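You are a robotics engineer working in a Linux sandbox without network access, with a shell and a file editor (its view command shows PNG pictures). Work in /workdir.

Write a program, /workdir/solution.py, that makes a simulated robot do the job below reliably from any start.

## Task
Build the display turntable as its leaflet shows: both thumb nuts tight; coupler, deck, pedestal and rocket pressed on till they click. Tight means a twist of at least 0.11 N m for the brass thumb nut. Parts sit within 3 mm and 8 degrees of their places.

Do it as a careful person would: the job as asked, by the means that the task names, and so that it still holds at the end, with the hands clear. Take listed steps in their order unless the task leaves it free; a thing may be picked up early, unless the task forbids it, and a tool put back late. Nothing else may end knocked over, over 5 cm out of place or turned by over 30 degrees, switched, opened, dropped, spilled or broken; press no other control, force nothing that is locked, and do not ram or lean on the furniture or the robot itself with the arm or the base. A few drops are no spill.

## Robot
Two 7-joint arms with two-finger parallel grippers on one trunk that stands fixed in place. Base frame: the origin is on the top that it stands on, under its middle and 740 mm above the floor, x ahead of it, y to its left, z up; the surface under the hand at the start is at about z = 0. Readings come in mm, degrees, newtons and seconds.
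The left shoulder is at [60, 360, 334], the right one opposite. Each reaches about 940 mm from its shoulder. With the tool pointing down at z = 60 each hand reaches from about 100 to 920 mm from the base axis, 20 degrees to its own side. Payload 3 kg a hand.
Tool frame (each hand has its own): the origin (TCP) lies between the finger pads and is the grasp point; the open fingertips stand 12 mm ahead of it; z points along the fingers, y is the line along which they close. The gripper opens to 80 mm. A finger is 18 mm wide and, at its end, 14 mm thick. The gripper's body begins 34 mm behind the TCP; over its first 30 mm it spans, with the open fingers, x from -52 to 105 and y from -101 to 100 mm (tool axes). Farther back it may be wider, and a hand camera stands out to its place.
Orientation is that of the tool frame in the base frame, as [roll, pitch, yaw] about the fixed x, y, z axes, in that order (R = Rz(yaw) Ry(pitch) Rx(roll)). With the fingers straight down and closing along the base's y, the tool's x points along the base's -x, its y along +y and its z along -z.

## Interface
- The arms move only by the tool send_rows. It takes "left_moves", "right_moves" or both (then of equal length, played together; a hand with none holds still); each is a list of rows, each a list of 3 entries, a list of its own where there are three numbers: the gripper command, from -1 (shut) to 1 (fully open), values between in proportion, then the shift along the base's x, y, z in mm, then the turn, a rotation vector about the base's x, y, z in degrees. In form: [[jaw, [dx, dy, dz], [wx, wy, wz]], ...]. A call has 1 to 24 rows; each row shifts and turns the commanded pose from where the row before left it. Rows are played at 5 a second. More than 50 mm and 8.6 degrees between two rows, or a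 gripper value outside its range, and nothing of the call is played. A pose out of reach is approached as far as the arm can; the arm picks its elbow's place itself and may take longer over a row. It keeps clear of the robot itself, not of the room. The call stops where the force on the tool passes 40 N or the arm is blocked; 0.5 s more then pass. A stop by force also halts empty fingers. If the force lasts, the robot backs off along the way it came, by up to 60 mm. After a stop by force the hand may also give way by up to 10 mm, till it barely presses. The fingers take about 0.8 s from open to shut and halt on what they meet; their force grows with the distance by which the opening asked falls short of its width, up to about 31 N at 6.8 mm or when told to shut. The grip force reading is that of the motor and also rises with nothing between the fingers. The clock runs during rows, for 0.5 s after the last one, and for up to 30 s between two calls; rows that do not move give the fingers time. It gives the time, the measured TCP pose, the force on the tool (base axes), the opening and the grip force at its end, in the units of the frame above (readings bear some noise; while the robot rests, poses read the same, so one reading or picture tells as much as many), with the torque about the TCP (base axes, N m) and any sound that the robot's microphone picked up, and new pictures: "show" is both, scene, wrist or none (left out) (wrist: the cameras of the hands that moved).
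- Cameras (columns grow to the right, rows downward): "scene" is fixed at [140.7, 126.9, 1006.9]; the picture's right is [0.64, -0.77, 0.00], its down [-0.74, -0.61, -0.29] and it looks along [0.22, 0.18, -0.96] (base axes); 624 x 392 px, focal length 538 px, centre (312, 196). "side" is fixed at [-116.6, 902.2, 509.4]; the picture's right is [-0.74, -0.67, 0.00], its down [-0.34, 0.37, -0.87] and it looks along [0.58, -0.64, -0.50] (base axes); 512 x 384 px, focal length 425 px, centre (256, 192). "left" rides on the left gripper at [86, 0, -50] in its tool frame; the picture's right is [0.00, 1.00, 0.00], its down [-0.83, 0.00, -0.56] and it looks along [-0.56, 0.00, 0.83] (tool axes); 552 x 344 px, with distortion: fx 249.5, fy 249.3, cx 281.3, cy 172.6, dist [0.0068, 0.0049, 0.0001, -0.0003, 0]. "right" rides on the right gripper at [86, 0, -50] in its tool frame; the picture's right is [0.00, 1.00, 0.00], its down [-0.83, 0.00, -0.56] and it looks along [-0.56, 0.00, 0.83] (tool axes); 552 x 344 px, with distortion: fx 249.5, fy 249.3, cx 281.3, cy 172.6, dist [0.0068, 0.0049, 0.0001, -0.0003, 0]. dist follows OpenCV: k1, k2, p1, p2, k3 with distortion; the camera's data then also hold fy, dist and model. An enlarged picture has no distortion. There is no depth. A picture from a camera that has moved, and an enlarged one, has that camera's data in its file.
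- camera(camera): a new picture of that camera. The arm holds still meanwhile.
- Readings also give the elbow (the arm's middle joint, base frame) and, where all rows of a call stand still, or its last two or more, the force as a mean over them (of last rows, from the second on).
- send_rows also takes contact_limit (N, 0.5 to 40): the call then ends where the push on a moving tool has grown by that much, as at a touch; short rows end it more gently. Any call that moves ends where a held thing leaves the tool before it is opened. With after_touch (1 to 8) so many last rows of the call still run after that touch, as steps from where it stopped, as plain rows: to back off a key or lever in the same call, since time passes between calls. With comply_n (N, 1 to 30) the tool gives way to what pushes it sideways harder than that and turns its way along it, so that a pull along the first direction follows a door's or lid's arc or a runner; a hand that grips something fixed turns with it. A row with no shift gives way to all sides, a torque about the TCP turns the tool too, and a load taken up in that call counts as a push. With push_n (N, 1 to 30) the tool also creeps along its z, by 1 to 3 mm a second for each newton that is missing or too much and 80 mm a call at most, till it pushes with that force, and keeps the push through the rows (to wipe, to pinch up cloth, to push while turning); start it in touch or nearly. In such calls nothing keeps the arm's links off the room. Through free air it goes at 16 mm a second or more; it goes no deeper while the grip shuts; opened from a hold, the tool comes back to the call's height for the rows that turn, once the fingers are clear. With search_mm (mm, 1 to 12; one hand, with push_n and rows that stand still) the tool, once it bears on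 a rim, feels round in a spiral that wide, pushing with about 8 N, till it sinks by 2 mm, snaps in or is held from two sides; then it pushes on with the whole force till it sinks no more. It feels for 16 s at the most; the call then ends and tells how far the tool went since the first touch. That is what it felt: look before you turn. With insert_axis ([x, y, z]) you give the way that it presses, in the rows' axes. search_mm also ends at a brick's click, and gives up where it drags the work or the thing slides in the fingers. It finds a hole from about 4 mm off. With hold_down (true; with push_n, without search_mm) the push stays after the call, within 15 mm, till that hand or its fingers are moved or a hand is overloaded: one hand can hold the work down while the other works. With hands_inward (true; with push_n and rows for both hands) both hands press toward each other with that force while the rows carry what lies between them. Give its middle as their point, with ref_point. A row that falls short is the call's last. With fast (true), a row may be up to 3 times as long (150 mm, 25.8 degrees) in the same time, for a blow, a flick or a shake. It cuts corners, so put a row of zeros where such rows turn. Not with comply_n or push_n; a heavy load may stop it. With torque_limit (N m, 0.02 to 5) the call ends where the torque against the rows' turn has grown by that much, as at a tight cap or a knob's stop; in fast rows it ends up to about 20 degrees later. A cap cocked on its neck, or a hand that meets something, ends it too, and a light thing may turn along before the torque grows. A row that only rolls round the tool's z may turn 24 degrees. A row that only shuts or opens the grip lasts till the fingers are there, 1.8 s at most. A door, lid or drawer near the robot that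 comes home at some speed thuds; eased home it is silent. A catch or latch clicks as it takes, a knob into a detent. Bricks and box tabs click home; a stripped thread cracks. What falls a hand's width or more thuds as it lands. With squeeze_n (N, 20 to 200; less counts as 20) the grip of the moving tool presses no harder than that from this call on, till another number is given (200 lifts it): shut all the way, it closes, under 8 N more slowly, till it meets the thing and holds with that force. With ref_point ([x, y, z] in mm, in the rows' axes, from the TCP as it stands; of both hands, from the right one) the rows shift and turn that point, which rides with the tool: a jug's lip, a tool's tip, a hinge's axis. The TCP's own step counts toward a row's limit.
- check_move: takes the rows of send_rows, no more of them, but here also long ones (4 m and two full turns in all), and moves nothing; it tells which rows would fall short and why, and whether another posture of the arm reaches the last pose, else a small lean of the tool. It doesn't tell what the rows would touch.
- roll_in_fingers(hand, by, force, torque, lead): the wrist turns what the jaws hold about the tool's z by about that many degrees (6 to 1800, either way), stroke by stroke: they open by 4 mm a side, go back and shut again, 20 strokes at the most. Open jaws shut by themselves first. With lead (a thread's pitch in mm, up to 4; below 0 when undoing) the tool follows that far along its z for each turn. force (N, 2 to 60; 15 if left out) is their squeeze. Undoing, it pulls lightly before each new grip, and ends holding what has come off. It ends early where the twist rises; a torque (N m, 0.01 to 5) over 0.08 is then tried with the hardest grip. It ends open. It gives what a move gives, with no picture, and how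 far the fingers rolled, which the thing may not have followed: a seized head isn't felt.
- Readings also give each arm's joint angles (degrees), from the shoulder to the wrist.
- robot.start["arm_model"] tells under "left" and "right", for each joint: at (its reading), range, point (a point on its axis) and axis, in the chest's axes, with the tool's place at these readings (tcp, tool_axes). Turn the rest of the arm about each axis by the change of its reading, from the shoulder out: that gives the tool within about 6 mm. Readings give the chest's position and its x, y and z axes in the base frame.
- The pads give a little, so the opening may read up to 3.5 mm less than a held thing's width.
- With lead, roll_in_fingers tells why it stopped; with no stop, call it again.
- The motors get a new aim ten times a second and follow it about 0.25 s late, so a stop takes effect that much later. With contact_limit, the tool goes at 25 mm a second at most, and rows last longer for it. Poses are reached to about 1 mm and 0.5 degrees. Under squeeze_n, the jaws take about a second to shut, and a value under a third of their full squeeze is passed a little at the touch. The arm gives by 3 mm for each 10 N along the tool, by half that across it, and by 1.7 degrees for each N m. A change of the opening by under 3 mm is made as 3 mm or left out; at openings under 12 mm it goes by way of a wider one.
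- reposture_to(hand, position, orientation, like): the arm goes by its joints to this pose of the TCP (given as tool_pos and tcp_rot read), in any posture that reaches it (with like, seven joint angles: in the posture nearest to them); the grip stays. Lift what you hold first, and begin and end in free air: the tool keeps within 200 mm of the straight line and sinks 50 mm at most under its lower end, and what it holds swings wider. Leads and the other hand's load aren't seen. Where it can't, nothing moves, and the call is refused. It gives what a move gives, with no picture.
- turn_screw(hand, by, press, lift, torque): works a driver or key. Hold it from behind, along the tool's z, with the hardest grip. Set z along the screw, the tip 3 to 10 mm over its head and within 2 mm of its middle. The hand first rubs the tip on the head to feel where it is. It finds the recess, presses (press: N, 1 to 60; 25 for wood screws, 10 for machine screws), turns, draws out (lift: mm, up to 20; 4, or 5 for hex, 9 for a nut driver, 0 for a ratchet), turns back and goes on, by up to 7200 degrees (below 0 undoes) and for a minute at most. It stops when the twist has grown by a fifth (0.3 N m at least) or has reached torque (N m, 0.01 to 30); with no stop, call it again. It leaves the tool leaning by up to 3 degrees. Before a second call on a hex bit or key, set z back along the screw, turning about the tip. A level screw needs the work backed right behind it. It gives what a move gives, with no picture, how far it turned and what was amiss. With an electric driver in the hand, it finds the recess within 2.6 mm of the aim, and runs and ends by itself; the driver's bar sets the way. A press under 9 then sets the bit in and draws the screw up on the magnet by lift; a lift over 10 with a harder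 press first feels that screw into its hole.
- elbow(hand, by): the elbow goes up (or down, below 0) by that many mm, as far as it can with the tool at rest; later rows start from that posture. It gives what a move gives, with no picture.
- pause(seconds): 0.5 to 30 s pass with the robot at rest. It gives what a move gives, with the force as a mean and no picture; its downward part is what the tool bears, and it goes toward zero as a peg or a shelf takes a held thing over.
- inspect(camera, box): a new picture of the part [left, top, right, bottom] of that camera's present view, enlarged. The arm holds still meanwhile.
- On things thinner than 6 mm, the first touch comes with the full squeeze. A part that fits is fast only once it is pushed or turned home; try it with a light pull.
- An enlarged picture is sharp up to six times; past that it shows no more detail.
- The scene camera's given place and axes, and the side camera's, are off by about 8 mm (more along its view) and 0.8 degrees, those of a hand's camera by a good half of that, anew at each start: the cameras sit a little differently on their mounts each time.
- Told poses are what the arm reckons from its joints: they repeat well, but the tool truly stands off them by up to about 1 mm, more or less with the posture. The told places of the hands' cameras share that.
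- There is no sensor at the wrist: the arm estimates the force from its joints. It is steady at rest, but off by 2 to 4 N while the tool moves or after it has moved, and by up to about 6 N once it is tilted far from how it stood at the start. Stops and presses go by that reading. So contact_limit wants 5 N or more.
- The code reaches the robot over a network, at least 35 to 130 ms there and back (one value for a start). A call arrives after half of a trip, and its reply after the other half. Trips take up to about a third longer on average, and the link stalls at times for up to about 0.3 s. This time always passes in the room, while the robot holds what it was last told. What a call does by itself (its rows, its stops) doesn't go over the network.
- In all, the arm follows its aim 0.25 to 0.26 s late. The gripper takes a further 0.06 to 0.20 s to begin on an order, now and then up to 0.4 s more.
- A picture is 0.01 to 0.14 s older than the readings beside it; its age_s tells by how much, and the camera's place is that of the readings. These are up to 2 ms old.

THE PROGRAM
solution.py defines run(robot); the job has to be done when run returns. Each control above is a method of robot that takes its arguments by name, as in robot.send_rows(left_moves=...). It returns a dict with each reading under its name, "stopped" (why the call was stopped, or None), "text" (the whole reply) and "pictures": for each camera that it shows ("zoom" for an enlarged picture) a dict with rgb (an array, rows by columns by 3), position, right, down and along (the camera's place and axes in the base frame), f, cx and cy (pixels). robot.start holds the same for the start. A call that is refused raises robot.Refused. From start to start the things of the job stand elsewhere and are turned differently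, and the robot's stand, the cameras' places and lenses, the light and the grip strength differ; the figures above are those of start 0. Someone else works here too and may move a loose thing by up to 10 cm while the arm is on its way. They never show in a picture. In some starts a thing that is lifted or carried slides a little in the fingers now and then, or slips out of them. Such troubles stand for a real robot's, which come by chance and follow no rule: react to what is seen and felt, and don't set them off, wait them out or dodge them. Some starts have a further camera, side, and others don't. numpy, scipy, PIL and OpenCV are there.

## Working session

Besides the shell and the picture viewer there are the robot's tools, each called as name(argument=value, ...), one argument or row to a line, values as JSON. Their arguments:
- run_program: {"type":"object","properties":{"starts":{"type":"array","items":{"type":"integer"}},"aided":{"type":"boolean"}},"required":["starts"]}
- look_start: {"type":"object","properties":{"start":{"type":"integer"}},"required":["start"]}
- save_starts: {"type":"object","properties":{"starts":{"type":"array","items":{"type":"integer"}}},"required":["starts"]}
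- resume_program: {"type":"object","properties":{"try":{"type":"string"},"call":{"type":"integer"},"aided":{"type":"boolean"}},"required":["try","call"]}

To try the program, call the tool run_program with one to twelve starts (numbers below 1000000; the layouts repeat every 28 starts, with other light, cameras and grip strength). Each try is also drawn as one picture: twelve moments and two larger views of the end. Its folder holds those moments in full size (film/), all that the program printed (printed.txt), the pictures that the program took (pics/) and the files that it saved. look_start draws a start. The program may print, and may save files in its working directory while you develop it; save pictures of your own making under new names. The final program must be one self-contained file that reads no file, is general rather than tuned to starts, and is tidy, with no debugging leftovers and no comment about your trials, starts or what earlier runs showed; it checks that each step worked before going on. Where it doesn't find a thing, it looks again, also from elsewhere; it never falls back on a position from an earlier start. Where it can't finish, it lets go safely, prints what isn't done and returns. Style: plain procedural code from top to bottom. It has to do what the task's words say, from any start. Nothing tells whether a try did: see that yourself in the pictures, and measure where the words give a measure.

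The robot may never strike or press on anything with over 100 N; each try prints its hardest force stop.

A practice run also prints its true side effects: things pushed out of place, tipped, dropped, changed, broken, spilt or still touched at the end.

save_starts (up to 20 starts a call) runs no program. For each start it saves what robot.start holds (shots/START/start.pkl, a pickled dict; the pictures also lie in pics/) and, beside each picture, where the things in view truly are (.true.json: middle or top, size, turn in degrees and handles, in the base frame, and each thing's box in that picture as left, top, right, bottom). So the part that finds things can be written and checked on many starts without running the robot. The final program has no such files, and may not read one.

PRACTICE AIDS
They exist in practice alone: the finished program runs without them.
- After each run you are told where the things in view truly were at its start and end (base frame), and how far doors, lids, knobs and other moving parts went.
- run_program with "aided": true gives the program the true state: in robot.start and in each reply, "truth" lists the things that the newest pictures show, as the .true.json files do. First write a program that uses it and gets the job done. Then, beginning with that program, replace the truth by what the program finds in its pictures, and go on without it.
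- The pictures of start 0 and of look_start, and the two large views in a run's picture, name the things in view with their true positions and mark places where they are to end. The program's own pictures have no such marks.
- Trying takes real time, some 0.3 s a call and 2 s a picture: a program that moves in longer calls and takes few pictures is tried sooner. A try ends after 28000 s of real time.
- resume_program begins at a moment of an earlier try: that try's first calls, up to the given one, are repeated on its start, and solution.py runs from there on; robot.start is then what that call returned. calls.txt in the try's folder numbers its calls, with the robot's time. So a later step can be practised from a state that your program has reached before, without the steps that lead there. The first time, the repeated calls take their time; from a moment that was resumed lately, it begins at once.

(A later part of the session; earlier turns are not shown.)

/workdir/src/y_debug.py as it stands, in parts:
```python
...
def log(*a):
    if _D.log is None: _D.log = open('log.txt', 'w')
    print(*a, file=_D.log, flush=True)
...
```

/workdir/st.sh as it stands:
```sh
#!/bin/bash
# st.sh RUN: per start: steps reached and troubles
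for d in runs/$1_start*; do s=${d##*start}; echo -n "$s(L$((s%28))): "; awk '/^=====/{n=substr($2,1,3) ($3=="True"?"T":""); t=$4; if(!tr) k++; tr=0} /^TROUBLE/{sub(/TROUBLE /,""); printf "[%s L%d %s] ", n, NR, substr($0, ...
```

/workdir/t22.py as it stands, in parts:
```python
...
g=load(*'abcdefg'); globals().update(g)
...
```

run_program(
  starts=[112,113,114,115,116,117,118,119,120,121,122,123],
  aided=true,
)

```text
start 112: the program ran to its end; ended at 1126 s after 701 calls; force stops 0; side effects: none; picture: runs/040_start112/film.png
truly, at the start (base frame, mm): square turntable plinth middle [332.0, 261.0, 28.0], turned -92.0 degrees; teal gear motor middle [295.0, 414.0, 18.0], turned -90.0 degrees; nylon spacer middle [469.0, 552.0, 10.0], turned 31.0 degrees; nylon spacer middle [475.0, 485.0, 10.0], turned -8.0 degrees; roller post middle [450.0, 336.0, 21.0], turned 97.0 degrees; roller post middle [493.0, 404.0, 21.0], turned -63.0 degrees; roller post middle [517.0, 515.0, 21.0], turned 80.0 degrees; roller post middle [462.0, 281.0, 21.0], turned -166.0 degrees; brass thumb nut middle [448.0, 423.0, 7.0], turned -144.0 degrees; brass thumb nut middle [338.0, 487.0, 7.0], turned 136.0 degrees; cross coupler middle [150.0, 502.0, 13.0], turned 68.0 degrees; round card deck middle [353.0, 38.0, 10.0], turned -79.0 degrees; round pedestal middle [472.0, 229.0, 21.0], turned -166.0 degrees; model rocket middle [523.0, 0.0, 13.0], turned 60.0 degrees; turntable leaflet middle [634.0, 270.0, 133.0], turned -90.0 degrees; white patch lead middle [461.0, -122.0, 3.0]
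truly, at the end (base frame, mm): square turntable plinth middle [333.0, 262.0, 28.0], turned -93.0 degrees; teal gear motor middle [332.0, 236.0, 46.0], turned -93.0 degrees; nylon spacer middle [301.0, 249.0, 37.0], turned 134.0 degrees; nylon spacer middle [364.0, 247.0, 37.0], turned 5.0 degrees; roller post middle [379.0, 211.0, 48.0], turned 43.0 degrees; roller post middle [288.0, 312.0, 48.0], turned 42.0 degrees; roller post middle [283.0, 216.0, 48.0], turned 132.0 degrees; roller post middle [384.0, 307.0, 48.0], turned 133.0 degrees; brass thumb nut middle [364.0, 246.0, 55.0], turned -131.0 degrees; brass thumb nut middle [301.0, 249.0, 55.0], turned 125.0 degrees; cross coupler middle [333.0, 261.0, 68.0], turned 87.0 degrees; round card deck middle [333.0, 261.0, 79.0], turned -7.0 degrees; round pedestal middle [333.0, 261.0, 93.0], turned -109.0 degrees; model rocket middle [333.0, 261.0, 146.0], turned -90.0 degrees; turntable leaflet middle [634.0, 270.0, 133.0], turned -90.0 degrees; motor test rig middle [350.0, -420.0, 30.0], turned -90.0 degrees
Trouble: reposture_to was refused: it found no way there; nothing moved.
The turntable is built.

start 113: the program ran to its end; ended at 607 s after 330 calls; force stops 0; side effects: pressed on wally- with the arm or base; picture: runs/040_start113/film.png
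truly, at the start (base frame, mm): square turntable plinth middle [346.0, 360.0, 28.0], turned -87.0 degrees; teal gear motor middle [301.0, 520.0, 18.0], turned -101.0 degrees; nylon spacer middle [492.0, 605.0, 10.0], turned 16.0 degrees; nylon spacer middle [182.0, 264.0, 10.0], turned -3.0 degrees; roller post middle [172.0, 583.0, 21.0], turned -20.0 degrees; roller post middle [420.0, 490.0, 21.0], turned -11.0 degrees; roller post middle [496.0, 426.0, 21.0], turned 149.0 degrees; roller post middle [211.0, 479.0, 21.0], turned 44.0 degrees; brass thumb nut middle [129.0, 459.0, 7.0], turned -44.0 degrees; brass thumb nut middle [444.0, 594.0, 7.0], turned -151.0 degrees; cross coupler middle [297.0, 649.0, 13.0], turned 22.0 degrees; round card deck middle [286.0, 149.0, 10.0], turned -82.0 degrees; round pedestal middle [581.0, 153.0, 21.0], turned -65.0 degrees; model rocket middle [468.0, 92.0, 15.0], turned 92.0 degrees; turntable leaflet middle [630.0, 427.0, 133.0], turned -89.0 degrees; pin rack middle [390.0, 575.0, 7.0], turned -90.0 degrees
truly, at the end (base frame, mm): square turntable plinth middle [347.0, 360.0, 28.0], turned -86.0 degrees; teal gear motor middle [349.0, 334.0, 46.0], turned -86.0 degrees; nylon spacer middle [316.0, 344.0, 37.0], turned 154.0 degrees; nylon spacer middle [379.0, 348.0, 37.0], turned 164.0 degrees; roller post middle [172.0, 583.0, 21.0], turned -20.0 degrees; roller post middle [420.0, 490.0, 21.0], turned -11.0 degrees; roller post middle [496.0, 426.0, 21.0], turned 149.0 degrees; roller post middle [211.0, 479.0, 21.0], turned 44.0 degrees; brass thumb nut middle [129.0, 459.0, 7.0], turned -44.0 degrees; brass thumb nut middle [379.0, 348.0, 59.0], turned -179.0 degrees; cross coupler middle [297.0, 649.0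, 13.0], turned 22.0 degrees; round card deck middle [286.0, 149.0, 10.0], turned -82.0 degrees; round pedestal middle [581.0, 153.0, 21.0], turned -65.0 degrees; model rocket middle [468.0, 92.0, 15.0], turned 92.0 degrees; blue patch lead middle [373.0, -22.0, 3.0]; white patch lead middle [461.0, -22.0, 3.0]
Trouble: the hand can't get over its goal.
Trouble: no nut is to be seen where the hand could take it.
Trouble: the hand can't get over its goal.
Trouble: the arm has stopped short.
Trouble: the hand can't get over its goal.
Not done: nut, tightening a nut, tightening a nut, tightening a nut, tightening a nut, post, post, post, post, coupler, deck, pedestal, rocket.

start 114: the program ran to its end; ended at 504 s after 285 calls; force stops 0; side effects: none; picture: runs/040_start114/film.png
truly, at the start (base frame, mm): square turntable plinth middle [279.0, 314.0, 28.0], turned -95.0 degrees; teal gear motor middle [245.0, 464.0, 18.0], turned -90.0 degrees; nylon spacer middle [411.0, 365.0, 10.0], turned 105.0 degrees; nylon spacer middle [425.0, 541.0, 10.0], turned 5.0 degrees; roller post middle [469.0, 560.0, 21.0], turned 65.0 degrees; roller post middle [410.0, 321.0, 21.0], turned 1.0 degrees; roller post middle [301.0, 595.0, 21.0], turned -88.0 degrees; roller post middle [463.0, 302.0, 21.0], turned -25.0 degrees; brass thumb nut middle [390.0, 449.0, 7.0], turned 155.0 degrees; brass thumb nut middle [447.0, 426.0, 7.0], turned 21.0 degrees; cross coupler middle [104.0, 487.0, 13.0], turned 44.0 degrees; round card deck middle [206.0, 89.0, 10.0], turned -93.0 degrees; round pedestal middle [422.0, 221.0, 21.0], turned -93.0 degrees; model rocket middle [429.0, 73.0, 13.0], turned -124.0 degrees; pin rack middle [340.0, 525.0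, 7.0], turned -90.0 degrees; turntable leaflet middle [584.0, 320.0, 133.0], turned -90.0 degrees
truly, at the end (base frame, mm): square turntable plinth middle [280.0, 314.0, 28.0], turned -96.0 degrees; teal gear motor middle [277.0, 289.0, 46.0], turned -96.0 degrees; nylon spacer middle [309.0, 297.0, 37.0], turned -119.0 degrees; nylon spacer middle [246.0, 304.0, 37.0], turned 179.0 degrees; roller post middle [469.0, 560.0, 21.0], turned 65.0 degrees; roller post middle [410.0, 321.0, 21.0], turned 1.0 degrees; roller post middle [301.0, 595.0, 21.0], turned -88.0 degrees; roller post middle [463.0, 302.0, 21.0], turned -25.0 degrees; brass thumb nut middle [247.0, 304.0, 59.0], turned -132.0 degrees; brass thumb nut middle [310.0, 297.0, 55.0], turned 151.0 degrees; cross coupler middle [104.0, 487.0, 13.0], turned 44.0 degrees; round card deck middle [206.0, 89.0, 10.0], turned -93.0 degrees; round pedestal middle [422.0, 221.0, 21.0], turned -93.0 degrees; model rocket middle [429.0, 73.0, 13.0], turned -124.0 degrees; turntable leaflet middle [584.0, 320.0, 133.0], turned -90.0 degrees; wiring chart middle [584.0, -370.0, 133.0], turned -90.0 degrees
Trouble: something is in the way of the fingers at the nut.
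Trouble: the hand was stopped while it spun the nut.
Trouble: something is in the way of the fingers at the nut.
Trouble: something is in the way of the fingers at the nut.
Not done: tightening a nut, tightening a nut, tightening a nut, post, post, post, post, coupler, deck, pedestal, rocket.

start 115: the program ran to its end; ended at 247 s after 146 calls; force stops 0; side effects: none; picture: runs/040_start115/film.png
truly, at the start (base frame, mm): square turntable plinth middle [339.0, 262.0, 28.0], turned -92.0 degrees; teal gear motor middle [185.0, 444.0, 18.0], turned -135.0 degrees; nylon spacer middle [265.0, 475.0, 10.0], turned -80.0 degrees; nylon spacer middle [401.0, 384.0, 10.0], turned 135.0 degrees; roller post middle [525.0, 529.0, 21.0], turned 131.0 degrees; roller post middle [486.0, 420.0, 21.0], turned 65.0 degrees; roller post middle [197.0, 283.0, 21.0], turned -55.0 degrees; roller post middle [461.0, 337.0, 21.0], turned 26.0 degrees; brass thumb nut middle [472.0, 283.0, 7.0], turned 111.0 degrees; brass thumb nut middle [468.0, 237.0, 7.0], turned 47.0 degrees; cross coupler middle [259.0, 559.0, 13.0], turned 87.0 degrees; round card deck middle [225.0, 57.0, 10.0], turned -80.0 degrees; round pedestal middle [462.0, 82.0, 21.0], turned 107.0 degrees; model rocket middle [541.0, -22.0, 15.0], turned 139.0 degrees; pin rack middle [390.0, 475.0, 7.0], turned -90.0 degrees; turntable leaflet middle [634.0, 270.0, 133.0], turned -90.0 degrees
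truly, at the end (base frame, mm): square turntable plinth middle [339.0, 262.0, 28.0], turned -92.0 degrees; teal gear motor middle [185.0, 444.0, 18.0], turned -135.0 degrees; nylon spacer middle [306.0, 250.0, 37.0], turned 144.0 degrees; nylon spacer middle [369.0, 247.0, 37.0], turned 148.0 degrees; roller post middle [525.0, 529.0, 21.0], turned 131.0 degrees; roller post middle [486.0, 420.0, 21.0], turned 65.0 degrees; roller post middle [197.0, 283.0, 21.0], turned -55.0 degrees; roller post middle [461.0, 337.0, 21.0], turned 26.0 degrees; brass thumb nut middle [472.0, 283.0, 7.0], turned 111.0 degrees; brass thumb nut middle [468.0, 237.0, 7.0], turned 47.0 degrees; cross coupler middle [259.0, 559.0, 13.0], turned 87.0 degrees; round card deck middle [225.0, 57.0, 10.0], turned -80.0 degrees; round pedestal middle [462.0, 82.0, 21.0], turned 107.0 degrees; model rocket middle [541.0, -22.0, 15.0], turned 139.0 degrees; turntable leaflet middle [634.0, 270.0, 133.0], turned -90.0 degrees; motor test rig middle [350.0, -420.0, 30.0], turned -90.0 degrees
Trouble: the hand can't get over its goal.
Trouble: the hand can't get over its goal.
Trouble: the hand can't get over its goal.
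Trouble: the hand can't get over its goal.
Not done: motor, nut, nut, tightening a nut, tightening a nut, tightening a nut, tightening a nut, post, post, post, post, coupler, deck, pedestal, rocket.

start 116: the program ran to its end; ended at 1045 s after 638 calls; force stops 0; side effects: none; picture: runs/040_start116/film.png
truly, at the start (base frame, mm): square turntable plinth middle [314.0, 257.0, 28.0], turned -96.0 degrees; teal gear motor middle [281.0, 426.0, 18.0], turned -93.0 degrees; nylon spacer middle [493.0, 262.0, 10.0], turned -115.0 degrees; nylon spacer middle [263.0, 504.0, 10.0], turned 160.0 degrees; roller post middle [326.0, 509.0, 21.0], turned -53.0 degrees; roller post middle [442.0, 493.0, 21.0], turned -65.0 degrees; roller post middle [518.0, 524.0, 21.0], turned -74.0 degrees; roller post middle [504.0, 316.0, 21.0], turned 143.0 degrees; brass thumb nut middle [444.0, 538.0, 7.0], turned -148.0 degrees; brass thumb nut middle [490.0, 406.0, 7.0], turned -48.0 degrees; cross coupler middle [122.0, 503.0, 13.0], turned 86.0 degrees; round card deck middle [260.0, 44.0, 10.0], turned 104.0 degrees; round pedestal middle [475.0, 190.0, 21.0], turned -64.0 degrees; model rocket middle [452.0, 96.0, 15.0], turned -167.0 degrees; pin rack middle [390.0, 475.0, 7.0], turned -90.0 degrees; turntable leaflet middle [634.0, 270.0, 133.0], turned -90.0 degrees
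truly, at the end (base frame, mm): square turntable plinth middle [315.0, 255.0, 28.0], turned -98.0 degrees; teal gear motor middle [312.0, 229.0, 46.0], turned -98.0 degrees; nylon spacer middle [345.0, 237.0, 37.0], turned -63.0 degrees; nylon spacer middle [282.0, 246.0, 37.0], turned 92.0 degrees; roller post middle [370.0, 296.0, 48.0], turned -53.0 degrees; roller post middle [356.0, 200.0, 48.0], turned -144.0 degrees; roller post middle [275.0, 309.0, 48.0], turned 37.0 degrees; roller post middle [261.0, 214.0, 48.0], turned 127.0 degrees; brass thumb nut middle [282.0, 245.0, 55.0], turned -66.0 degrees; brass thumb nut middle [344.0, 237.0, 55.0], turned -62.0 degrees; cross coupler middle [315.0, 255.0, 68.0], turned -97.0 degrees; round card deck middle [315.0, 255.0, 79.0], turned -159.0 degrees; round pedestal middle [315.0, 255.0, 93.0], turned 1.0 degrees; model rocket middle [315.0, 255.0, 146.0], turned -9.0 degrees; turntable leaflet middle [634.0, 270.0, 133.0], turned -90.0 degrees; motor test rig middle [350.0, -420.0, 30.0], turned -90.0 degrees
The turntable is built.

start 117: the program ran to its end; ended at 1365 s after 806 calls; force stops 2, the hardest at 66 N; side effects: none; picture: runs/040_start117/film.png
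truly, at the start (base frame, mm): square turntable plinth middle [290.0, 120.0, 28.0], turned -90.0 degrees; teal gear motor middle [130.0, 144.0, 18.0], turned 114.0 degrees; nylon spacer middle [216.0, 264.0, 10.0], turned 44.0 degrees; nylon spacer middle [395.0, 403.0, 10.0], turned 50.0 degrees; roller post middle [271.0, 274.0, 21.0], turned 3.0 degrees; roller post middle [387.0, 286.0, 21.0], turned 141.0 degrees; roller post middle [430.0, 300.0, 21.0], turned 45.0 degrees; roller post middle [438.0, 113.0, 21.0], turned -11.0 degrees; brass thumb nut middle [293.0, 397.0, 7.0], turned 43.0 degrees; brass thumb nut middle [412.0, 172.0, 7.0], turned 41.0 degrees; cross coupler middle [199.0, 377.0, 13.0], turned -140.0 degrees; round card deck middle [165.0, -98.0, 10.0], turned -70.0 degrees; round pedestal middle [427.0, 7.0, 21.0], turned 90.0 degrees; model rocket middle [357.0, -62.0, 15.0], turned -93.0 degrees; turntable leaflet middle [584.0, 120.0, 133.0], turned -90.0 degrees; white patch lead middle [411.0, -272.0, 3.0]
truly, at the end (base frame, mm): square turntable plinth middle [280.0, 121.0, 28.0], turned -93.0 degrees; teal gear motor middle [279.0, 96.0, 46.0], turned -93.0 degrees; nylon spacer middle [311.0, 105.0, 37.0], turned 102.0 degrees; nylon spacer middle [248.0, 109.0, 37.0], turned 47.0 degrees; roller post middle [231.0, 76.0, 48.0], turned 132.0 degrees; roller post middle [235.0, 172.0, 48.0], turned 42.0 degrees; roller post middle [331.0, 167.0, 48.0], turned 133.0 degrees; roller post middle [327.0, 71.0, 48.0], turned 41.0 degrees; brass thumb nut middle [248.0, 109.0, 55.0], turned 42.0 degrees; brass thumb nut middle [311.0, 106.0, 55.0], turned 7.0 degrees; cross coupler middle [281.0, 121.0, 68.0], turned -94.0 degrees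; round card deck middle [281.0, 121.0, 79.0], turned 48.0 degrees; round pedestal middle [281.0, 121.0, 93.0], turned 132.0 degrees; model rocket middle [281.0, 121.0, 146.0], turned -93.0 degrees; turntable leaflet middle [584.0, 120.0, 133.0], turned -90.0 degrees; wiring chart middle [584.0, -570.0, 133.0], turned -90.0 degrees
The turntable is built.

start 118: the program ran to its end; ended at 998 s after 638 calls; force stops 0; side effects: none; picture: runs/040_start118/film.png
truly, at the start (base frame, mm): square turntable plinth middle [300.0, 119.0, 28.0], turned -92.0 degrees; teal gear motor middle [230.0, 279.0, 18.0], turned -88.0 degrees; nylon spacer middle [430.0, 140.0, 10.0], turned 41.0 degrees; nylon spacer middle [145.0, 206.0, 10.0], turned -98.0 degrees; roller post middle [384.0, 376.0, 21.0], turned -111.0 degrees; roller post middle [550.0, 388.0, 21.0], turned -60.0 degrees; roller post middle [478.0, 413.0, 21.0], turned -146.0 degrees; roller post middle [329.0, -35.0, 21.0], turned 41.0 degrees; brass thumb nut middle [392.0, 270.0, 7.0], turned 13.0 degrees; brass thumb nut middle [397.0, 318.0, 7.0], turned 133.0 degrees; cross coupler middle [205.0, 431.0, 13.0], turned -98.0 degrees; round card deck middle [201.0, -98.0, 10.0], turned -10.0 degrees; round pedestal middle [122.0, 49.0, 21.0], turned -26.0 degrees; model rocket middle [484.0, -155.0, 15.0], turned -149.0 degrees; turntable leaflet middle [584.0, 120.0, 133.0], turned -90.0 degrees; pin rack middle [340.0, 325.0, 7.0], turned -90.0 degrees
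truly, at the end (base frame, mm): square turntable plinth middle [299.0, 120.0, 28.0], turned -92.0 degrees; teal gear motor middle [299.0, 94.0, 46.0], turned -92.0 degrees; roller post middle [349.0, 167.0, 48.0], turned -47.0 degrees; roller post middle [249.0, 73.0, 48.0], turned 133.0 degrees; roller post middle [253.0, 169.0, 48.0], turned -137.0 degrees; roller post middle [346.0, 70.0, 48.0], turned 43.0 degrees; brass thumb nut middle [330.0, 105.0, 55.0], turned -23.0 degrees; brass thumb nut middle [267.0, 107.0, 55.0], turned 128.0 degrees; cross coupler middle [299.0, 120.0, 68.0], turned 176.0 degrees; round card deck middle [299.0, 120.0, 79.0], turned 48.0 degrees; round pedestal middle [299.0, 120.0, 93.0], turned -28.0 degrees; model rocket middle [299.0, 120.0, 146.0], turned -4.0 degrees; turntable leaflet middle [584.0, 120.0, 133.0], turned -90.0 degrees; wiring chart middle [584.0, -570.0, 133.0], turned -90.0 degrees; pin rack middle [340.0, 325.0, 7.0], turned -90.0 degrees; motor test rig middle [300.0, -570.0, 30.0], turned -90.0 degrees
The turntable is built.

start 119: the program ran to its end; ended at 888 s after 600 calls; force stops 1, the hardest at 54 N; side effects: none; picture: runs/040_start119/film.png
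truly, at the start (base frame, mm): square turntable plinth middle [290.0, 120.0, 28.0], turned -90.0 degrees; teal gear motor middle [245.0, 264.0, 18.0], turned -90.0 degrees; nylon spacer middle [418.0, 269.0, 10.0], turned 96.0 degrees; nylon spacer middle [440.0, 327.0, 10.0], turned 126.0 degrees; roller post middle [389.0, 294.0, 21.0], turned -90.0 degrees; roller post middle [451.0, 113.0, 21.0], turned 23.0 degrees; roller post middle [386.0, 411.0, 21.0], turned -13.0 degrees; roller post middle [407.0, 102.0, 21.0], turned -153.0 degrees; brass thumb nut middle [439.0, 179.0, 7.0], turned 12.0 degrees; brass thumb nut middle [427.0, -30.0, 7.0], turned -96.0 degrees; cross coupler middle [212.0, 365.0, 13.0], turned -50.0 degrees; round card deck middle [267.0, -112.0, 10.0], turned -101.0 degrees; round pedestal middle [429.0, 41.0, 21.0], turned -141.0 degrees; model rocket middle [407.0, -155.0, 15.0], turned 95.0 degrees; turntable leaflet middle [584.0, 120.0, 133.0], turned -90.0 degrees; pin rack middle [340.0, 325.0, 7.0], turned -90.0 degrees
truly, at the end (base frame, mm): square turntable plinth middle [287.0, 122.0, 28.0], turned -92.0 degrees; teal gear motor middle [286.0, 96.0, 46.0], turned -92.0 degrees; nylon spacer middle [318.0, 107.0, 37.0], turned 64.0 degrees; nylon spacer middle [255.0, 109.0, 37.0], turned 146.0 degrees; roller post middle [241.0, 172.0, 48.0], turned 42.0 degrees; roller post middle [337.0, 168.0, 48.0], turned -47.0 degrees; roller post middle [237.0, 75.0, 48.0], turned 133.0 degrees; roller post middle [334.0, 72.0, 48.0], turned -137.0 degrees; brass thumb nut middle [318.0, 107.0, 55.0], turned -24.0 degrees; brass thumb nut middle [255.0, 109.0, 55.0], turned -93.0 degrees; cross coupler middle [287.0, 122.0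, 68.0], turned -4.0 degrees; round card deck middle [287.0, 122.0, 79.0], turned -103.0 degrees; round pedestal middle [287.0, 122.0, 93.0], turned -128.0 degrees; model rocket middle [287.0, 122.0, 146.0], turned -2.0 degrees; turntable leaflet middle [584.0, 120.0, 133.0], turned -90.0 degrees; wiring chart middle [584.0, -570.0, 133.0], turned -90.0 degrees
The turntable is built.

start 120: the program ran to its end; ended at 603 s after 438 calls; force stops 1, the hardest at 40 N; side effects: none; picture: runs/040_start120/film.png
truly, at the start (base frame, mm): square turntable plinth middle [314.0, 158.0, 28.0], turned -87.0 degrees; teal gear motor middle [289.0, 333.0, 18.0], turned -98.0 degrees; nylon spacer middle [468.0, 305.0, 10.0], turned -141.0 degrees; nylon spacer middle [437.0, 220.0, 10.0], turned 47.0 degrees; roller post middle [556.0, 443.0, 21.0], turned -93.0 degrees; roller post middle [460.0, 269.0, 21.0], turned -141.0 degrees; roller post middle [483.0, 201.0, 21.0], turned 43.0 degrees; roller post middle [169.0, 402.0, 21.0], turned 82.0 degrees; brass thumb nut middle [487.0, 371.0, 7.0], turned -151.0 degrees; brass thumb nut middle [360.0, 294.0, 7.0], turned -68.0 degrees; cross coupler middle [297.0, 447.0, 13.0], turned -81.0 degrees; round card deck middle [243.0, -46.0, 10.0], turned -10.0 degrees; round pedestal middle [401.0, -80.0, 21.0], turned -78.0 degrees; model rocket middle [480.0, 65.0, 15.0], turned 156.0 degrees; turntable leaflet middle [634.0, 170.0, 133.0], turned -90.0 degrees; pin rack middle [390.0, 375.0, 7.0], turned -90.0 degrees
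truly, at the end (base frame, mm): square turntable plinth middle [314.0, 158.0, 28.0], turned -87.0 degrees; teal gear motor middle [289.0, 333.0, 18.0], turned -98.0 degrees; nylon spacer middle [380.0, 3.0, 6.0], turned 144.0 degrees; nylon spacer middle [347.0, 146.0, 37.0], turned 34.0 degrees; roller post middle [556.0, 443.0, 21.0], turned -93.0 degrees; roller post middle [460.0, 269.0, 21.0], turned -141.0 degrees; roller post middle [483.0, 201.0, 21.0], turned 43.0 degrees; roller post middle [169.0, 402.0, 21.0], turned 82.0 degrees; brass thumb nut middle [487.0, 371.0, 7.0], turned -151.0 degrees; brass thumb nut middle [360.0, 294.0, 7.0], turned -68.0 degrees; cross coupler middle [297.0, 447.0, 13.0], turned -81.0 degrees; round card deck middle [243.0, -46.0, 10.0], turned -10.0 degrees; round pedestal middle [401.0, -80.0, 21.0], turned -78.0 degrees; model rocket middle [480.0, 65.0, 15.0], turned 156.0 degrees; turntable leaflet middle [634.0, 170.0, 133.0], turned -90.0 degrees; motor test rig middle [350.0, -520.0, 30.0], turned -90.0 degrees
Trouble: the spacer has slipped out of the fingers.
Trouble: there is no grasp that brings the spacer to its seat.
Trouble: there is no grasp that brings the spacer to its seat.
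Trouble: there is no grasp that brings the spacer to its seat.
Not done: spacer, motor, nut, nut, tightening a nut, tightening a nut, tightening a nut, tightening a nut, post, post, post, post, coupler, deck, pedestal, rocket.

start 121: the program ran to its end; ended at 816 s after 396 calls; force stops 1, the hardest at 139 N; side effects: none; picture: runs/040_start121/film.png
truly, at the start (base frame, mm): square turntable plinth middle [290.0, 420.0, 28.0], turned -90.0 degrees; teal gear motor middle [252.0, 586.0, 18.0], turned -89.0 degrees; nylon spacer middle [420.0, 555.0, 10.0], turned 71.0 degrees; nylon spacer middle [461.0, 632.0, 10.0], turned -26.0 degrees; roller post middle [119.0, 483.0, 21.0], turned -92.0 degrees; roller post middle [525.0, 662.0, 21.0], turned 172.0 degrees; roller post middle [449.0, 505.0, 21.0], turned 138.0 degrees; roller post middle [314.0, 280.0, 21.0], turned 46.0 degrees; brass thumb nut middle [256.0, 679.0, 7.0], turned -40.0 degrees; brass thumb nut middle [155.0, 550.0, 7.0], turned 176.0 degrees; cross coupler middle [92.0, 656.0, 13.0], turned 159.0 degrees; round card deck middle [161.0, 201.0, 10.0], turned -107.0 degrees; round pedestal middle [356.0, 212.0, 21.0], turned 81.0 degrees; model rocket middle [422.0, 138.0, 13.0], turned 109.0 degrees; white patch lead middle [411.0, 28.0, 3.0]; white banana plug middle [432.0, -68.0, 6.0], turned 0.0 degrees
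truly, at the end (base frame, mm): square turntable plinth middle [291.0, 420.0, 28.0], turned -94.0 degrees; teal gear motor middle [289.0, 394.0, 46.0], turned -94.0 degrees; nylon spacer middle [321.0, 404.0, 37.0], turned -157.0 degrees; nylon spacer middle [259.0, 408.0, 37.0], turned -179.0 degrees; roller post middle [119.0, 483.0, 21.0], turned -92.0 degrees; roller post middle [525.0, 662.0, 21.0], turned 172.0 degrees; roller post middle [449.0, 505.0, 21.0], turned 138.0 degrees; roller post middle [314.0, 280.0, 21.0], turned 46.0 degrees; brass thumb nut middle [259.0, 408.0, 56.0], turned 69.0 degrees; brass thumb nut middle [322.0, 404.0, 55.0], turned -175.0 degrees; cross coupler middle [92.0, 656.0, 13.0], turned 159.0 degrees; round card deck middle [161.0, 201.0, 10.0], turned -107.0 degrees; round pedestal middle [356.0, 212.0, 21.0], turned 81.0 degrees; model rocket middle [422.0, 138.0, 13.0], turned 109.0 degrees; turntable leaflet middle [582.0, 393.0, 133.0], turned -90.0 degrees; white patch lead middle [411.0, 28.0, 3.0]
Trouble: the arm has stopped short.
Trouble: the fingers have not closed on the nut as they should.
Trouble: the hand was stopped while it spun the nut.
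Trouble: something is in the way of the fingers at the nut.
Trouble: the nut has not come tight.
Trouble: reposture_to was refused: it found no way there; nothing moved.
Not done: tightening a nut, tightening a nut, tightening a nut, post, post, post, post, coupler, deck, pedestal, rocket.

start 122: the program ran to its end; ended at 1463 s after 901 calls; force stops 6, the hardest at 89 N; side effects: none; picture: runs/040_start122/film.png
truly, at the start (base frame, mm): square turntable plinth middle [340.0, 170.0, 28.0], turned -90.0 degrees; teal gear motor middle [185.0, 286.0, 18.0], turned 157.0 degrees; nylon spacer middle [470.0, 285.0, 18.0], turned -57.0 degrees; nylon spacer middle [462.0, 457.0, 10.0], turned -116.0 degrees; roller post middle [490.0, 111.0, 21.0], turned 81.0 degrees; roller post middle [351.0, 378.0, 21.0], turned -117.0 degrees; roller post middle [401.0, 388.0, 21.0], turned -105.0 degrees; roller post middle [309.0, 304.0, 21.0], turned -133.0 degrees; brass thumb nut middle [190.0, 161.0, 7.0], turned -111.0 degrees; brass thumb nut middle [518.0, 429.0, 7.0], turned 119.0 degrees; cross coupler middle [183.0, 453.0, 13.0], turned -167.0 degrees; round card deck middle [267.0, -50.0, 10.0], turned 19.0 degrees; round pedestal middle [477.0, 220.0, 21.0], turned 1.0 degrees; model rocket middle [592.0, -126.0, 15.0], turned 169.0 degrees; turntable leaflet middle [634.0, 170.0, 133.0], turned -90.0 degrees; pin rack middle [478.0, 338.0, 7.0], turned -113.0 degrees
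truly, at the end (base frame, mm): square turntable plinth middle [342.0, 150.0, 28.0], turned -126.0 degrees; teal gear motor middle [327.0, 129.0, 46.0], turned -125.0 degrees; nylon spacer middle [359.0, 121.0, 37.0], turned -124.0 degrees; nylon spacer middle [308.0, 157.0, 37.0], turned 158.0 degrees; roller post middle [353.0, 83.0, 48.0], turned 9.0 degrees; roller post middle [275.0, 139.0, 48.0], turned 99.0 degrees; roller post middle [331.0, 217.0, 48.0], turned -171.0 degrees; roller post middle [409.0, 161.0, 48.0], turned -81.0 degrees; brass thumb nut middle [359.0, 120.0, 55.0], turned 119.0 degrees; brass thumb nut middle [308.0, 157.0, 55.0], turned 29.0 degrees; cross coupler middle [341.0, 150.0, 68.0], turned 144.0 degrees; round card deck middle [341.0, 150.0, 79.0], turned 43.0 degrees; round pedestal middle [341.0, 150.0, 93.0], turned 13.0 degrees; model rocket middle [466.0, -156.0, 14.0], turned -145.0 degrees; turntable leaflet middle [634.0, 170.0, 133.0], turned -90.0 degrees; motor test rig middle [350.0, -520.0, 30.0], turned -90.0 degrees
Trouble: the arm has stopped short.
Trouble: the arm has stopped short.
Trouble: the post has slipped out of the fingers.
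Trouble: there is no grasp that brings the post to its seat.
Trouble: the post has slipped out of the fingers.
Trouble: the arm has stopped short.
Trouble: the arm has stopped short.
Trouble: the arm has stopped short.
Trouble: the arm has stopped short.
Not done: rocket.

start 123: the program ran to its end; ended at 1317 s after 779 calls; force stops 1, the hardest at 50 N; side effects: none; picture: runs/040_start123/film.png
truly, at the start (base frame, mm): square turntable plinth middle [264.0, 164.0, 28.0], turned -178.0 degrees; teal gear motor middle [434.0, 228.0, 18.0], turned 142.0 degrees; nylon spacer middle [509.0, 385.0, 10.0], turned 73.0 degrees; nylon spacer middle [290.0, 332.0, 10.0], turned -142.0 degrees; roller post middle [607.0, 368.0, 21.0], turned -178.0 degrees; roller post middle [458.0, 374.0, 21.0], turned -173.0 degrees; roller post middle [501.0, 326.0, 21.0], turned -85.0 degrees; roller post middle [292.0, 292.0, 21.0], turned 45.0 degrees; brass thumb nut middle [398.0, 314.0, 9.0], turned 81.0 degrees; brass thumb nut middle [550.0, 446.0, 7.0], turned 136.0 degrees; cross coupler middle [212.0, 387.0, 13.0], turned -136.0 degrees; round card deck middle [317.0, -47.0, 10.0], turned -84.0 degrees; round pedestal middle [459.0, 117.0, 21.0], turned 58.0 degrees; model rocket middle [483.0, -83.0, 44.0], turned -30.0 degrees; turntable leaflet middle [630.0, 115.0, 133.0], turned -91.0 degrees; pin rack middle [379.0, 367.0, 7.0], turned -99.0 degrees
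truly, at the end (base frame, mm): square turntable plinth middle [263.0, 164.0, 28.0], turned 171.0 degrees; teal gear motor middle [238.0, 168.0, 46.0], turned 171.0 degrees; nylon spacer middle [245.0, 135.0, 37.0], turned 34.0 degrees; nylon spacer middle [255.0, 198.0, 37.0], turned -47.0 degrees; roller post middle [224.0, 219.0, 48.0], turned -144.0 degrees; roller post middle [318.0, 204.0, 48.0], turned 126.0 degrees; roller post middle [304.0, 109.0, 48.0], turned -143.0 degrees; roller post middle [209.0, 125.0, 48.0], turned -54.0 degrees; brass thumb nut middle [245.0, 135.0, 55.0], turned -171.0 degrees; brass thumb nut middle [255.0, 198.0, 55.0], turned -144.0 degrees; cross coupler middle [263.0, 164.0, 68.0], turned -10.0 degrees; round card deck middle [263.0, 164.0, 79.0], turned -33.0 degrees; round pedestal middle [263.0, 164.0, 93.0], turned 79.0 degrees; model rocket middle [263.0, 164.0, 146.0], turned -9.0 degrees; turntable leaflet middle [630.0, 115.0, 133.0], turned -91.0 degrees; motor test rig middle [350.0, -520.0, 30.0], turned -90.0 degrees
Trouble: the arm has stopped short.
The turntable is built.
```

```bash
cd /workdir; ./st.sh 040; grep -H -i "force on the tool passed\|too large\|blocked\|passes\|N;" runs/040_*/log.txt | sed -E 's/runs.040_start//; s/log.txt//; s/ r[0-9]+ / /; s/, /,/g; s/ +/ /g' | cut -c1-260 | head -30
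```

```text
112(L0): [nutT L302 reposture_to was refused: it found no way there; nothing moved] -> step 17 roc t1126.2 r1510
113(L1): [nut L233 the hand can't get over its goal] [nut L331 no nut is to be seen where the hand could take it] [nut L358 the hand can't get over its goal] [nut L371 the arm has stopped short] [nut L397 the hand can't get over its goal] -> step 5 nut t607.3 r896
Not done: nut, tightening a nut, tightening a nut, tightening a nut, tightening a nut, post, post, post, post, coupler, deck, pedestal, rocket.
114(L2): [nutT L325 something is in the way of the fingers at the nut] [nutT L342 the hand was stopped while it spun the nut] [nutT L360 something is in the way of the fingers at the nut] [nutT L376 something is in the way of the fingers at the nut] -> step 7 nutT t504.4 r779
Not done: tightening a nut, tightening a nut, tightening a nut, post, post, post, post, coupler, deck, pedestal, rocket.
115(L3): [mot L172 the hand can't get over its goal] [mot L180 the hand can't get over its goal] [mot L188 the hand can't get over its goal] [mot L196 the hand can't get over its goal] -> step 3 mot t246.8 r451
Not done: motor, nut, nut, tightening a nut, tightening a nut, tightening a nut, tightening a nut, post, post, post, post, coupler, deck, pedestal, ro
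116(L4): -> step 17 roc t1044.8 r1400
117(L5): -> step 17 roc t1364.5 r1846
118(L6): -> step 17 roc t998.0 r1402
119(L7): -> step 17 roc t887.8 r1225
120(L8): [spa L102 the spacer has slipped out of the fingers] [spa L274 there is no grasp that brings the spacer to its seat] [spa L412 there is no grasp that brings the spacer to its seat] [spa L550 there is no grasp that brings the spacer to its seat] -> step 2 spa t603.1 r889
Not done: spacer, motor, nut, nut, tightening a nut, tightening a nut, tightening a nut, tightening a nut, post, post, post, post, coupler, deck, pede
121(L9): [nut L275 the arm has stopped short] [nut L308 the fingers have not closed on the nut as they should] [nutT L422 the hand was stopped while it spun the nut] [nutT L440 something is in the way of the fingers at the nut] [nutT L513 the nut has not come tight] [nutT L520 reposture_to was refused: it found no way there; nothing moved] -> step 7 nutT t816.4 r1212
Not done: tightening a nut, tightening a nut, tightening a nut, post, post, post, post, coupler, deck, pedestal, rocket.
122(L10): [nut L273 the arm has stopped short] [nut L276 the arm has stopped short] [pos L597 the post has slipped out of the fingers] [pos L753 there is no grasp that brings the post to its seat] [pos L777 the post has slipped out of the fingers] [roc L1129 the arm has stopped short] [roc L1132 the arm has stopped short] [roc L1135 the arm has stopped short] [roc L1139 the arm has stopped short] -> step 17 roc t1463.1 r1839
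Not done: rocket.
123(L11): [nut L315 the arm has stopped short] -> step 17 roc t1316.8 r1806
113/: #299 t538.7 repo0 [571.8,167.8,288.8] [-174.9,-33.7,-163.4] F[1.1,0.0,0.3] w80.0 g0.0 dq 39 dp [ 92.32 287.01 -56.86] the left wrist leant on something,up to 521 N; hardest press of base,trunk or arm so far: 510 N; stops so far: 1; stopped (left hand): t
113/: #300 t541.4 repo0 [368.2,761.5,435.9] [-179.9,-34.1,-179.9] F[1.0,0.5,0.8] w80.0 g0.1 dq 3 dp [-0.24 0.03 0.25] hardest press of base,trunk or arm so far: 510 N; stops so far: 1
113/: #304 t545.4 repo0 [368.8,532.1,435.8] [-179.8,-34.1,-179.8] F[0.4,0.6,-0.3] w80.0 g0.1 dq 1 dp [0.36 0.63 0.15] hardest press of base,trunk or arm so far: 510 N; stops so far: 1
113/: #308 t548.6 repo0 [368.4,281.7,436.0] [179.7,-33.7,-179.8] F[1.3,0.7,0.4] w80.0 g0.0 dq 0 dp [-0.04 0.23 0.35] hardest press of base,trunk or arm so far: 510 N; stops so far: 1
113/: #312 t551.9 repo0 [368.6,42.0,435.7] [-179.9,-34.2,179.8] F[0.2,1.9,-2.2] w80.0 g0.1 dq 2 dp [0.16 0.53 0.05] hardest press of base,trunk or arm so far: 510 N; stops so far: 1
113/: #316 t559.8 repo0 [363.7,346.3,423.9] [167.5,-9.6,-159.9] F[0.9,-0.2,0.9] w80.0 g0.1 dq 3 dp [0.12 0.65 0.07] hardest press of base,trunk or arm so far: 510 N; stops so far: 1
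113/: #317 t561.9 repo0 [310.5,356.8,212.5] [179.7,-9.9,-179.9] F[0.5,1.0,0.1] w80.0 g0.2 dq 0 dp [-0.2 0.13 -0.43] hardest press of base,trunk or arm so far: 510 N; stops so far: 1
113/: #321 t594.2 repo0 [239.1,434.6,201.6] [-170.4,-57.5,169.3] F[0.8,0.2,-0.7] w80.0 g0.1 dq 3 dp [ 0.23 -0.14 0.32] hardest press of base,trunk or arm so far: 510 N; stops so far: 1
113/: #322 t598.1 repo0 [164.4,576.0,164.6] [179.9,-45.1,-161.9] F[0.3,-0.1,-0.1] w80.0 g0.2 dq 4 dp [ 0.08 0.54 -0.4 ] hardest press of base,trunk or arm so far: 510 N; stops so far: 1
113/: #323 t599.7 send5 [121.3,486.7,92.5] [179.8,-45.1,-161.9] F[0.5,1.6,0.1] w80.0 g0.0 left hand out of reach,approached as far as the arm can: row 5 (row 5: the arm would meet the robot's body; short by 8.0 mm and 0.0 degrees); hardest press of base,trunk 
113/: #324 t602.5 send7 [164.3,575.0,165.2] [180.0,-45.0,-162.0] F[0.3,1.7,0.0] w80.0 g0.0 hardest press of base,trunk or arm so far: 510 N; stops so far: 1
113/: #325 t604.2 repo0 [244.1,519.1,115.2] [-156.4,-55.2,-179.9] F[-0.9,-0.4,1.0] w80.0 g0.2 dq 4 dp [ 0.2 -0.82 -0.13] hardest press of base,trunk or arm so far: 510 N; stops so far: 1
113/: #326 t607.3 repo0 [408.4,180.6,385.5] [179.9,-34.0,179.9] F[0.1,1.5,-1.6] w80.0 g0.1 dq 1 dp [-0.62 -0.49 -0.16] hardest press of base,trunk or arm so far: 510 N; stops so far: 1
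114/: #253 t469.7 send24 [246.7,303.5,63.6] [-179.8,0.1,-4.1] F[-1.2,1.3,0.3] w24.0 g0.1 stops so far: 1; stopped in row 8 (left hand): the arm was blocked (arm near the robot's body); the commanded pose is now the measured one
114/: #264 t483.9 send9{'contact_limit': 9} [247.4,303.6,71.2] [-180.0,0.1,12.0] F[-0.9,0.3,2.0] w24.4 g0.0 stops so far: 2; stopped in row 9 (left hand): the arm was blocked (arm near the robot's body); the commanded pose is now the measured one
117/: #388 t659.2 send4{'push_n': 8,'search_mm': 3} [256.3,109.8,66.2] [-179.9,0.6,59.7] F[-1.2,-0.1,-0.7] w16.7 g35.0 the left tool went since the first touch: [-2.5,3.5,-3.0]; stops so far: 1,the hardest at 66 N; stopped in row 4 (left hand): the force on th
117/: #414 t748.4 roll0{'by': 96} [319.1,107.4,64.0] [179.9,0.1,-72.1] F[0.0,1.2,0.0] w27.8 g0.1 stops so far: 1,the hardest at 66 N; fingers rolled: 96.0; strokes: 2
117/: #416 t759.3 roll0{'by': 96} [318.4,107.4,64.0] [-179.9,0.2,-72.2] F[-1.1,-0.9,0.9] w28.1 g0.1 stops so far: 1,the hardest at 66 N; fingers rolled: 96.0; strokes: 2
117/: #418 t775.8 roll0{'by': 96} [319.6,109.1,64.0] [180.0,0.0,-9.3] F[-2.1,-0.3,1.0] w27.8 g0.1 stops so far: 1,the hardest at 66 N; fingers rolled: 22.0; strokes: 2; stopped: the twist at the wrist rose to the torque asked for
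117/: #444 t865.6 roll0{'by': 96} [254.5,111.5,63.2] [179.9,-0.2,-24.0] F[-2.5,-2.1,0.3] w28.1 g0.1 stops so far: 1,the hardest at 66 N; fingers rolled: 96.0; strokes: 2
117/: #446 t876.5 roll0{'by': 96} [254.7,111.5,63.4] [179.8,0.1,-24.1] F[-0.3,-0.5,-0.5] w28.1 g0.0 stops so far: 1,the hardest at 66 N; fingers rolled: 96.0; strokes: 2
117/: #448 t894.6 roll0{'by': 96} [254.5,111.3,63.2] [-180.0,0.0,26.7] F[-1.5,-0.6,1.0] w27.8 g0.0 stops so far: 1,the hardest at 66 N; fingers rolled: 33.0; strokes: 2; stopped: the twist at the wrist rose to the torque asked for
117/: #465 t926.2 roll0{'by': 96} [318.3,109.2,63.7] [180.0,0.0,22.2] F[-0.3,0.4,-0.5] w27.8 g0.0 stops so far: 1,the hardest at 66 N; fingers rolled: 1.0; strokes: 2; stopped: the twist at the wrist rose to the torque asked for
117/: #482 t955.5 roll0{'by': 96} [254.7,111.7,63.9] [180.0,-0.1,57.4] F[-1.7,-0.4,-0.7] w27.8 g0.0 stops so far: 1,the hardest at 66 N; fingers rolled: 2.0; strokes: 2; stopped: the twist at the wrist rose to the torque asked for
117/: #515 t993.6 send13{'contact_limit': 7} [332.7,73.8,65.0] [-179.9,0.4,-138.3] F[-3.4,1.0,4.3] w14.0 g34.7 stops so far: 1,the hardest at 66 N; stopped in row 8 (left hand): the force on the tool changed by as much as was asked; the commanded pose now lies
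117/: #516 t996.1 send4{'push_n': 8,'search_mm': 3} [332.9,73.8,56.6] [-179.8,0.3,-138.3] F[-0.1,-1.0,1.3] w14.0 g35.0 the left tool went since the first touch: [0.1,0.3,-8.0]; stops so far: 1,the hardest at 66 N; stopped in row 4 (left hand): it sank and bear
117/: #549 t1035.8 send13{'contact_limit': 7} [336.8,170.0,54.4] [179.9,-4.7,-137.8] F[-1.7,-0.8,-1.2] w19.7 g35.5 stops so far: 1,the hardest at 66 N; stopped in row 8 (left hand): the force on the tool changed by as much as was asked; the commanded pose now 
117/: #550 t1042.1 send4{'push_n': 8,'search_mm': 3} [335.6,169.2,46.3] [180.0,-4.8,-137.2] F[-1.4,-1.4,0.2] w19.7 g34.8 the left tool went since the first touch: [-1.0,-0.5,-0.1]; stops so far: 1,the hardest at 66 N; stopped in row 4 (left hand): it sank and 
117/: #583 t1082.1 send13{'contact_limit': 7} [240.4,172.4,46.5] [179.7,-20.1,133.1] F[-2.4,-2.1,0.2] w20.0 g34.9 stops so far: 1,the hardest at 66 N; stopped in row 13 (left hand): the force on the tool changed by as much as was asked; the commanded pose now 
117/: #647 t1169.4 send10{'contact_limit': 6} [424.8,362.6,29.3] [-179.9,-59.2,-108.1] F[-1.3,-1.7,0.6] w8.6 g35.0 stops so far: 1,the hardest at 66 N; stopped in row 10 (left hand): the force on the tool changed by as much as was asked; the commanded pose now
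```

```bash
cd /workdir; cat > lg.sh <<'E'
#!/bin/bash
# lg.sh run start from to [width]: log between line numbers
sed -n $3,$4p runs/$1_start$2/log.txt | grep -v "off aim" | sed -E 's/ r[0-9]+ / /; s/\{.contact_limit.: ([0-9]+)\}/c\1/; s/\{.push_n.: ([0-9]+)\}/P\1/; s/.push_n.: /P/; s/, .search_mm.: /S/; s/, /,/g; s/ +/ /g; s/ dq [0-9] dp [^]]*\]//; s/\[ /[/g; s/array//g; s/stops so far: [0-9]+(,the hardest at [0-9]+ N)?;?//; s/hardest press of base,trunk or arm so far: [0-9]+ N;?//; s/\(left hand\): //; s/the force on the tool changed by as much as was asked.*/TOUCH/; s/; the commanded.*//; s/left hand out of reach,approached as far as the arm can/OOR/; s/the left tool went since the first touch/went/; s/(-?180\.0|-?179\.[0-9]),/D,/; s/ g[0-9.]+//; s/\.[0-9]+([],])/\1/g9' | cut -c1-${5:-170}
E
grep -n "#29[0-9] " runs/040_start113/log.txt | cut -d: -f1 | head -1; ./lg.sh 040 113 352 372 250; ls runs/040_start113/film runs/040_start113/pics | head -30 | tr '\n' ' '
```

```text
356
stock ['coupler:0.24','deck:0.39','leaflet:1.00','nut:0.56','pedestal:0.58','plinth:1.00','post:0.30','post:0.33','post:0.36','post:0.46','rack:0.43','rocket:0.43']
plan (142,False,([129.79,463.16, 17.75,111.75,-85.75, 52.11]),([30., 34.,-100., 156., 44., 94., -7.])) nut [130.49 460.57 6.35] lean 0 yaw -0 sure 0.56 
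 #288 t514.1 repo0 [235.5,441.1,211.3] [-178.7,-54.0,-158.8] F[0.7,-1.3,-0] w80.0 
 #289 t517.0 repo0 [188.9,550.0,165.2] [D,-49.8,-75.2] F[2.0,-1.2,0.2] w80.0 
 #290 t518.6 send5 [138.4,475.8,99.3] [D,-49.9,-75.2] F[2.0,1.0,1.5] w80.0 OOR: row 5 (row 5: the arm would meet the robot's body; short by 20.0 mm and 0.0 degrees)
TROUBLE the hand can't get over its goal
===== nut False 518.6
 #291 t520.6 send6 [188.7,549.9,165.4] [D,-49.9,-75.1] F[1.7,-1.8,0.6] w80.0 
plan (154,False,([130.49,467.26, 17.75, 97.52,-97.52, 45.48]),([29., 38.,-94.,152., 40., 96.,-16.])) nut [130.49 460.57 6.35] lean 0 yaw -0 sure 0.56 
 #292 t527.8 repo0 [188.3,554.9,165.6] [D,-50.1,-90.0] F[1.8,-0.6,0.4] w80.0 
 #293 t529.5 send5 [130.8,467.2,87.6] [D,-50.0,-90.0] F[2.1,0.1,0.9] w80.0 
close 0.43 nut [129.7 458.61 6.35] lean 0 yaw 0 sure 0.40 T[129.0,459.0,7.0] y-44.0 t0 d0.8
 #297 t533.6 send7 [187.8,554.6,164.4] [D,-50.0,-90.0] F[0.9,-0.4,0.3] w80.0 
 #298 t535.5 repo0 [539.7,422.2,267.6] [-156.3,-28.3,-152.1] F[1.7,-0.6,0] w80.0 
 #299 t538.7 repo0 [571.8,167.8,288.8] [-174.9,-33.7,-163.4] F[1.1,0.0,0] w80.0 dq 39 dp [92.32 287.01 -56] the left wrist leant on something,up to 521 N;   stopped the arm was blocked (hand on something outside)
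TROUBLE the arm has stopped short
===== nut False 538.7
runs/040_start113/film: 00_0s.png 01_21s.png 02_74s.png 03_100s.png 04_131s.png 05_164s.png 06_198s.png 07_248s.png 08_308s.png 09_387s.png 10_489s.png 11_607s.png  runs/040_start113/pics: 000_left.json 000_left.png 000_right.json 000_right.png 000_scene.json 000_scene.png 000_side.json 000_side.png 007_zoom.json 007_zoom.png 008_zoom.json 008_zoom.png 014_zoom.json 014_zoom.png 015_zoom.json 
```

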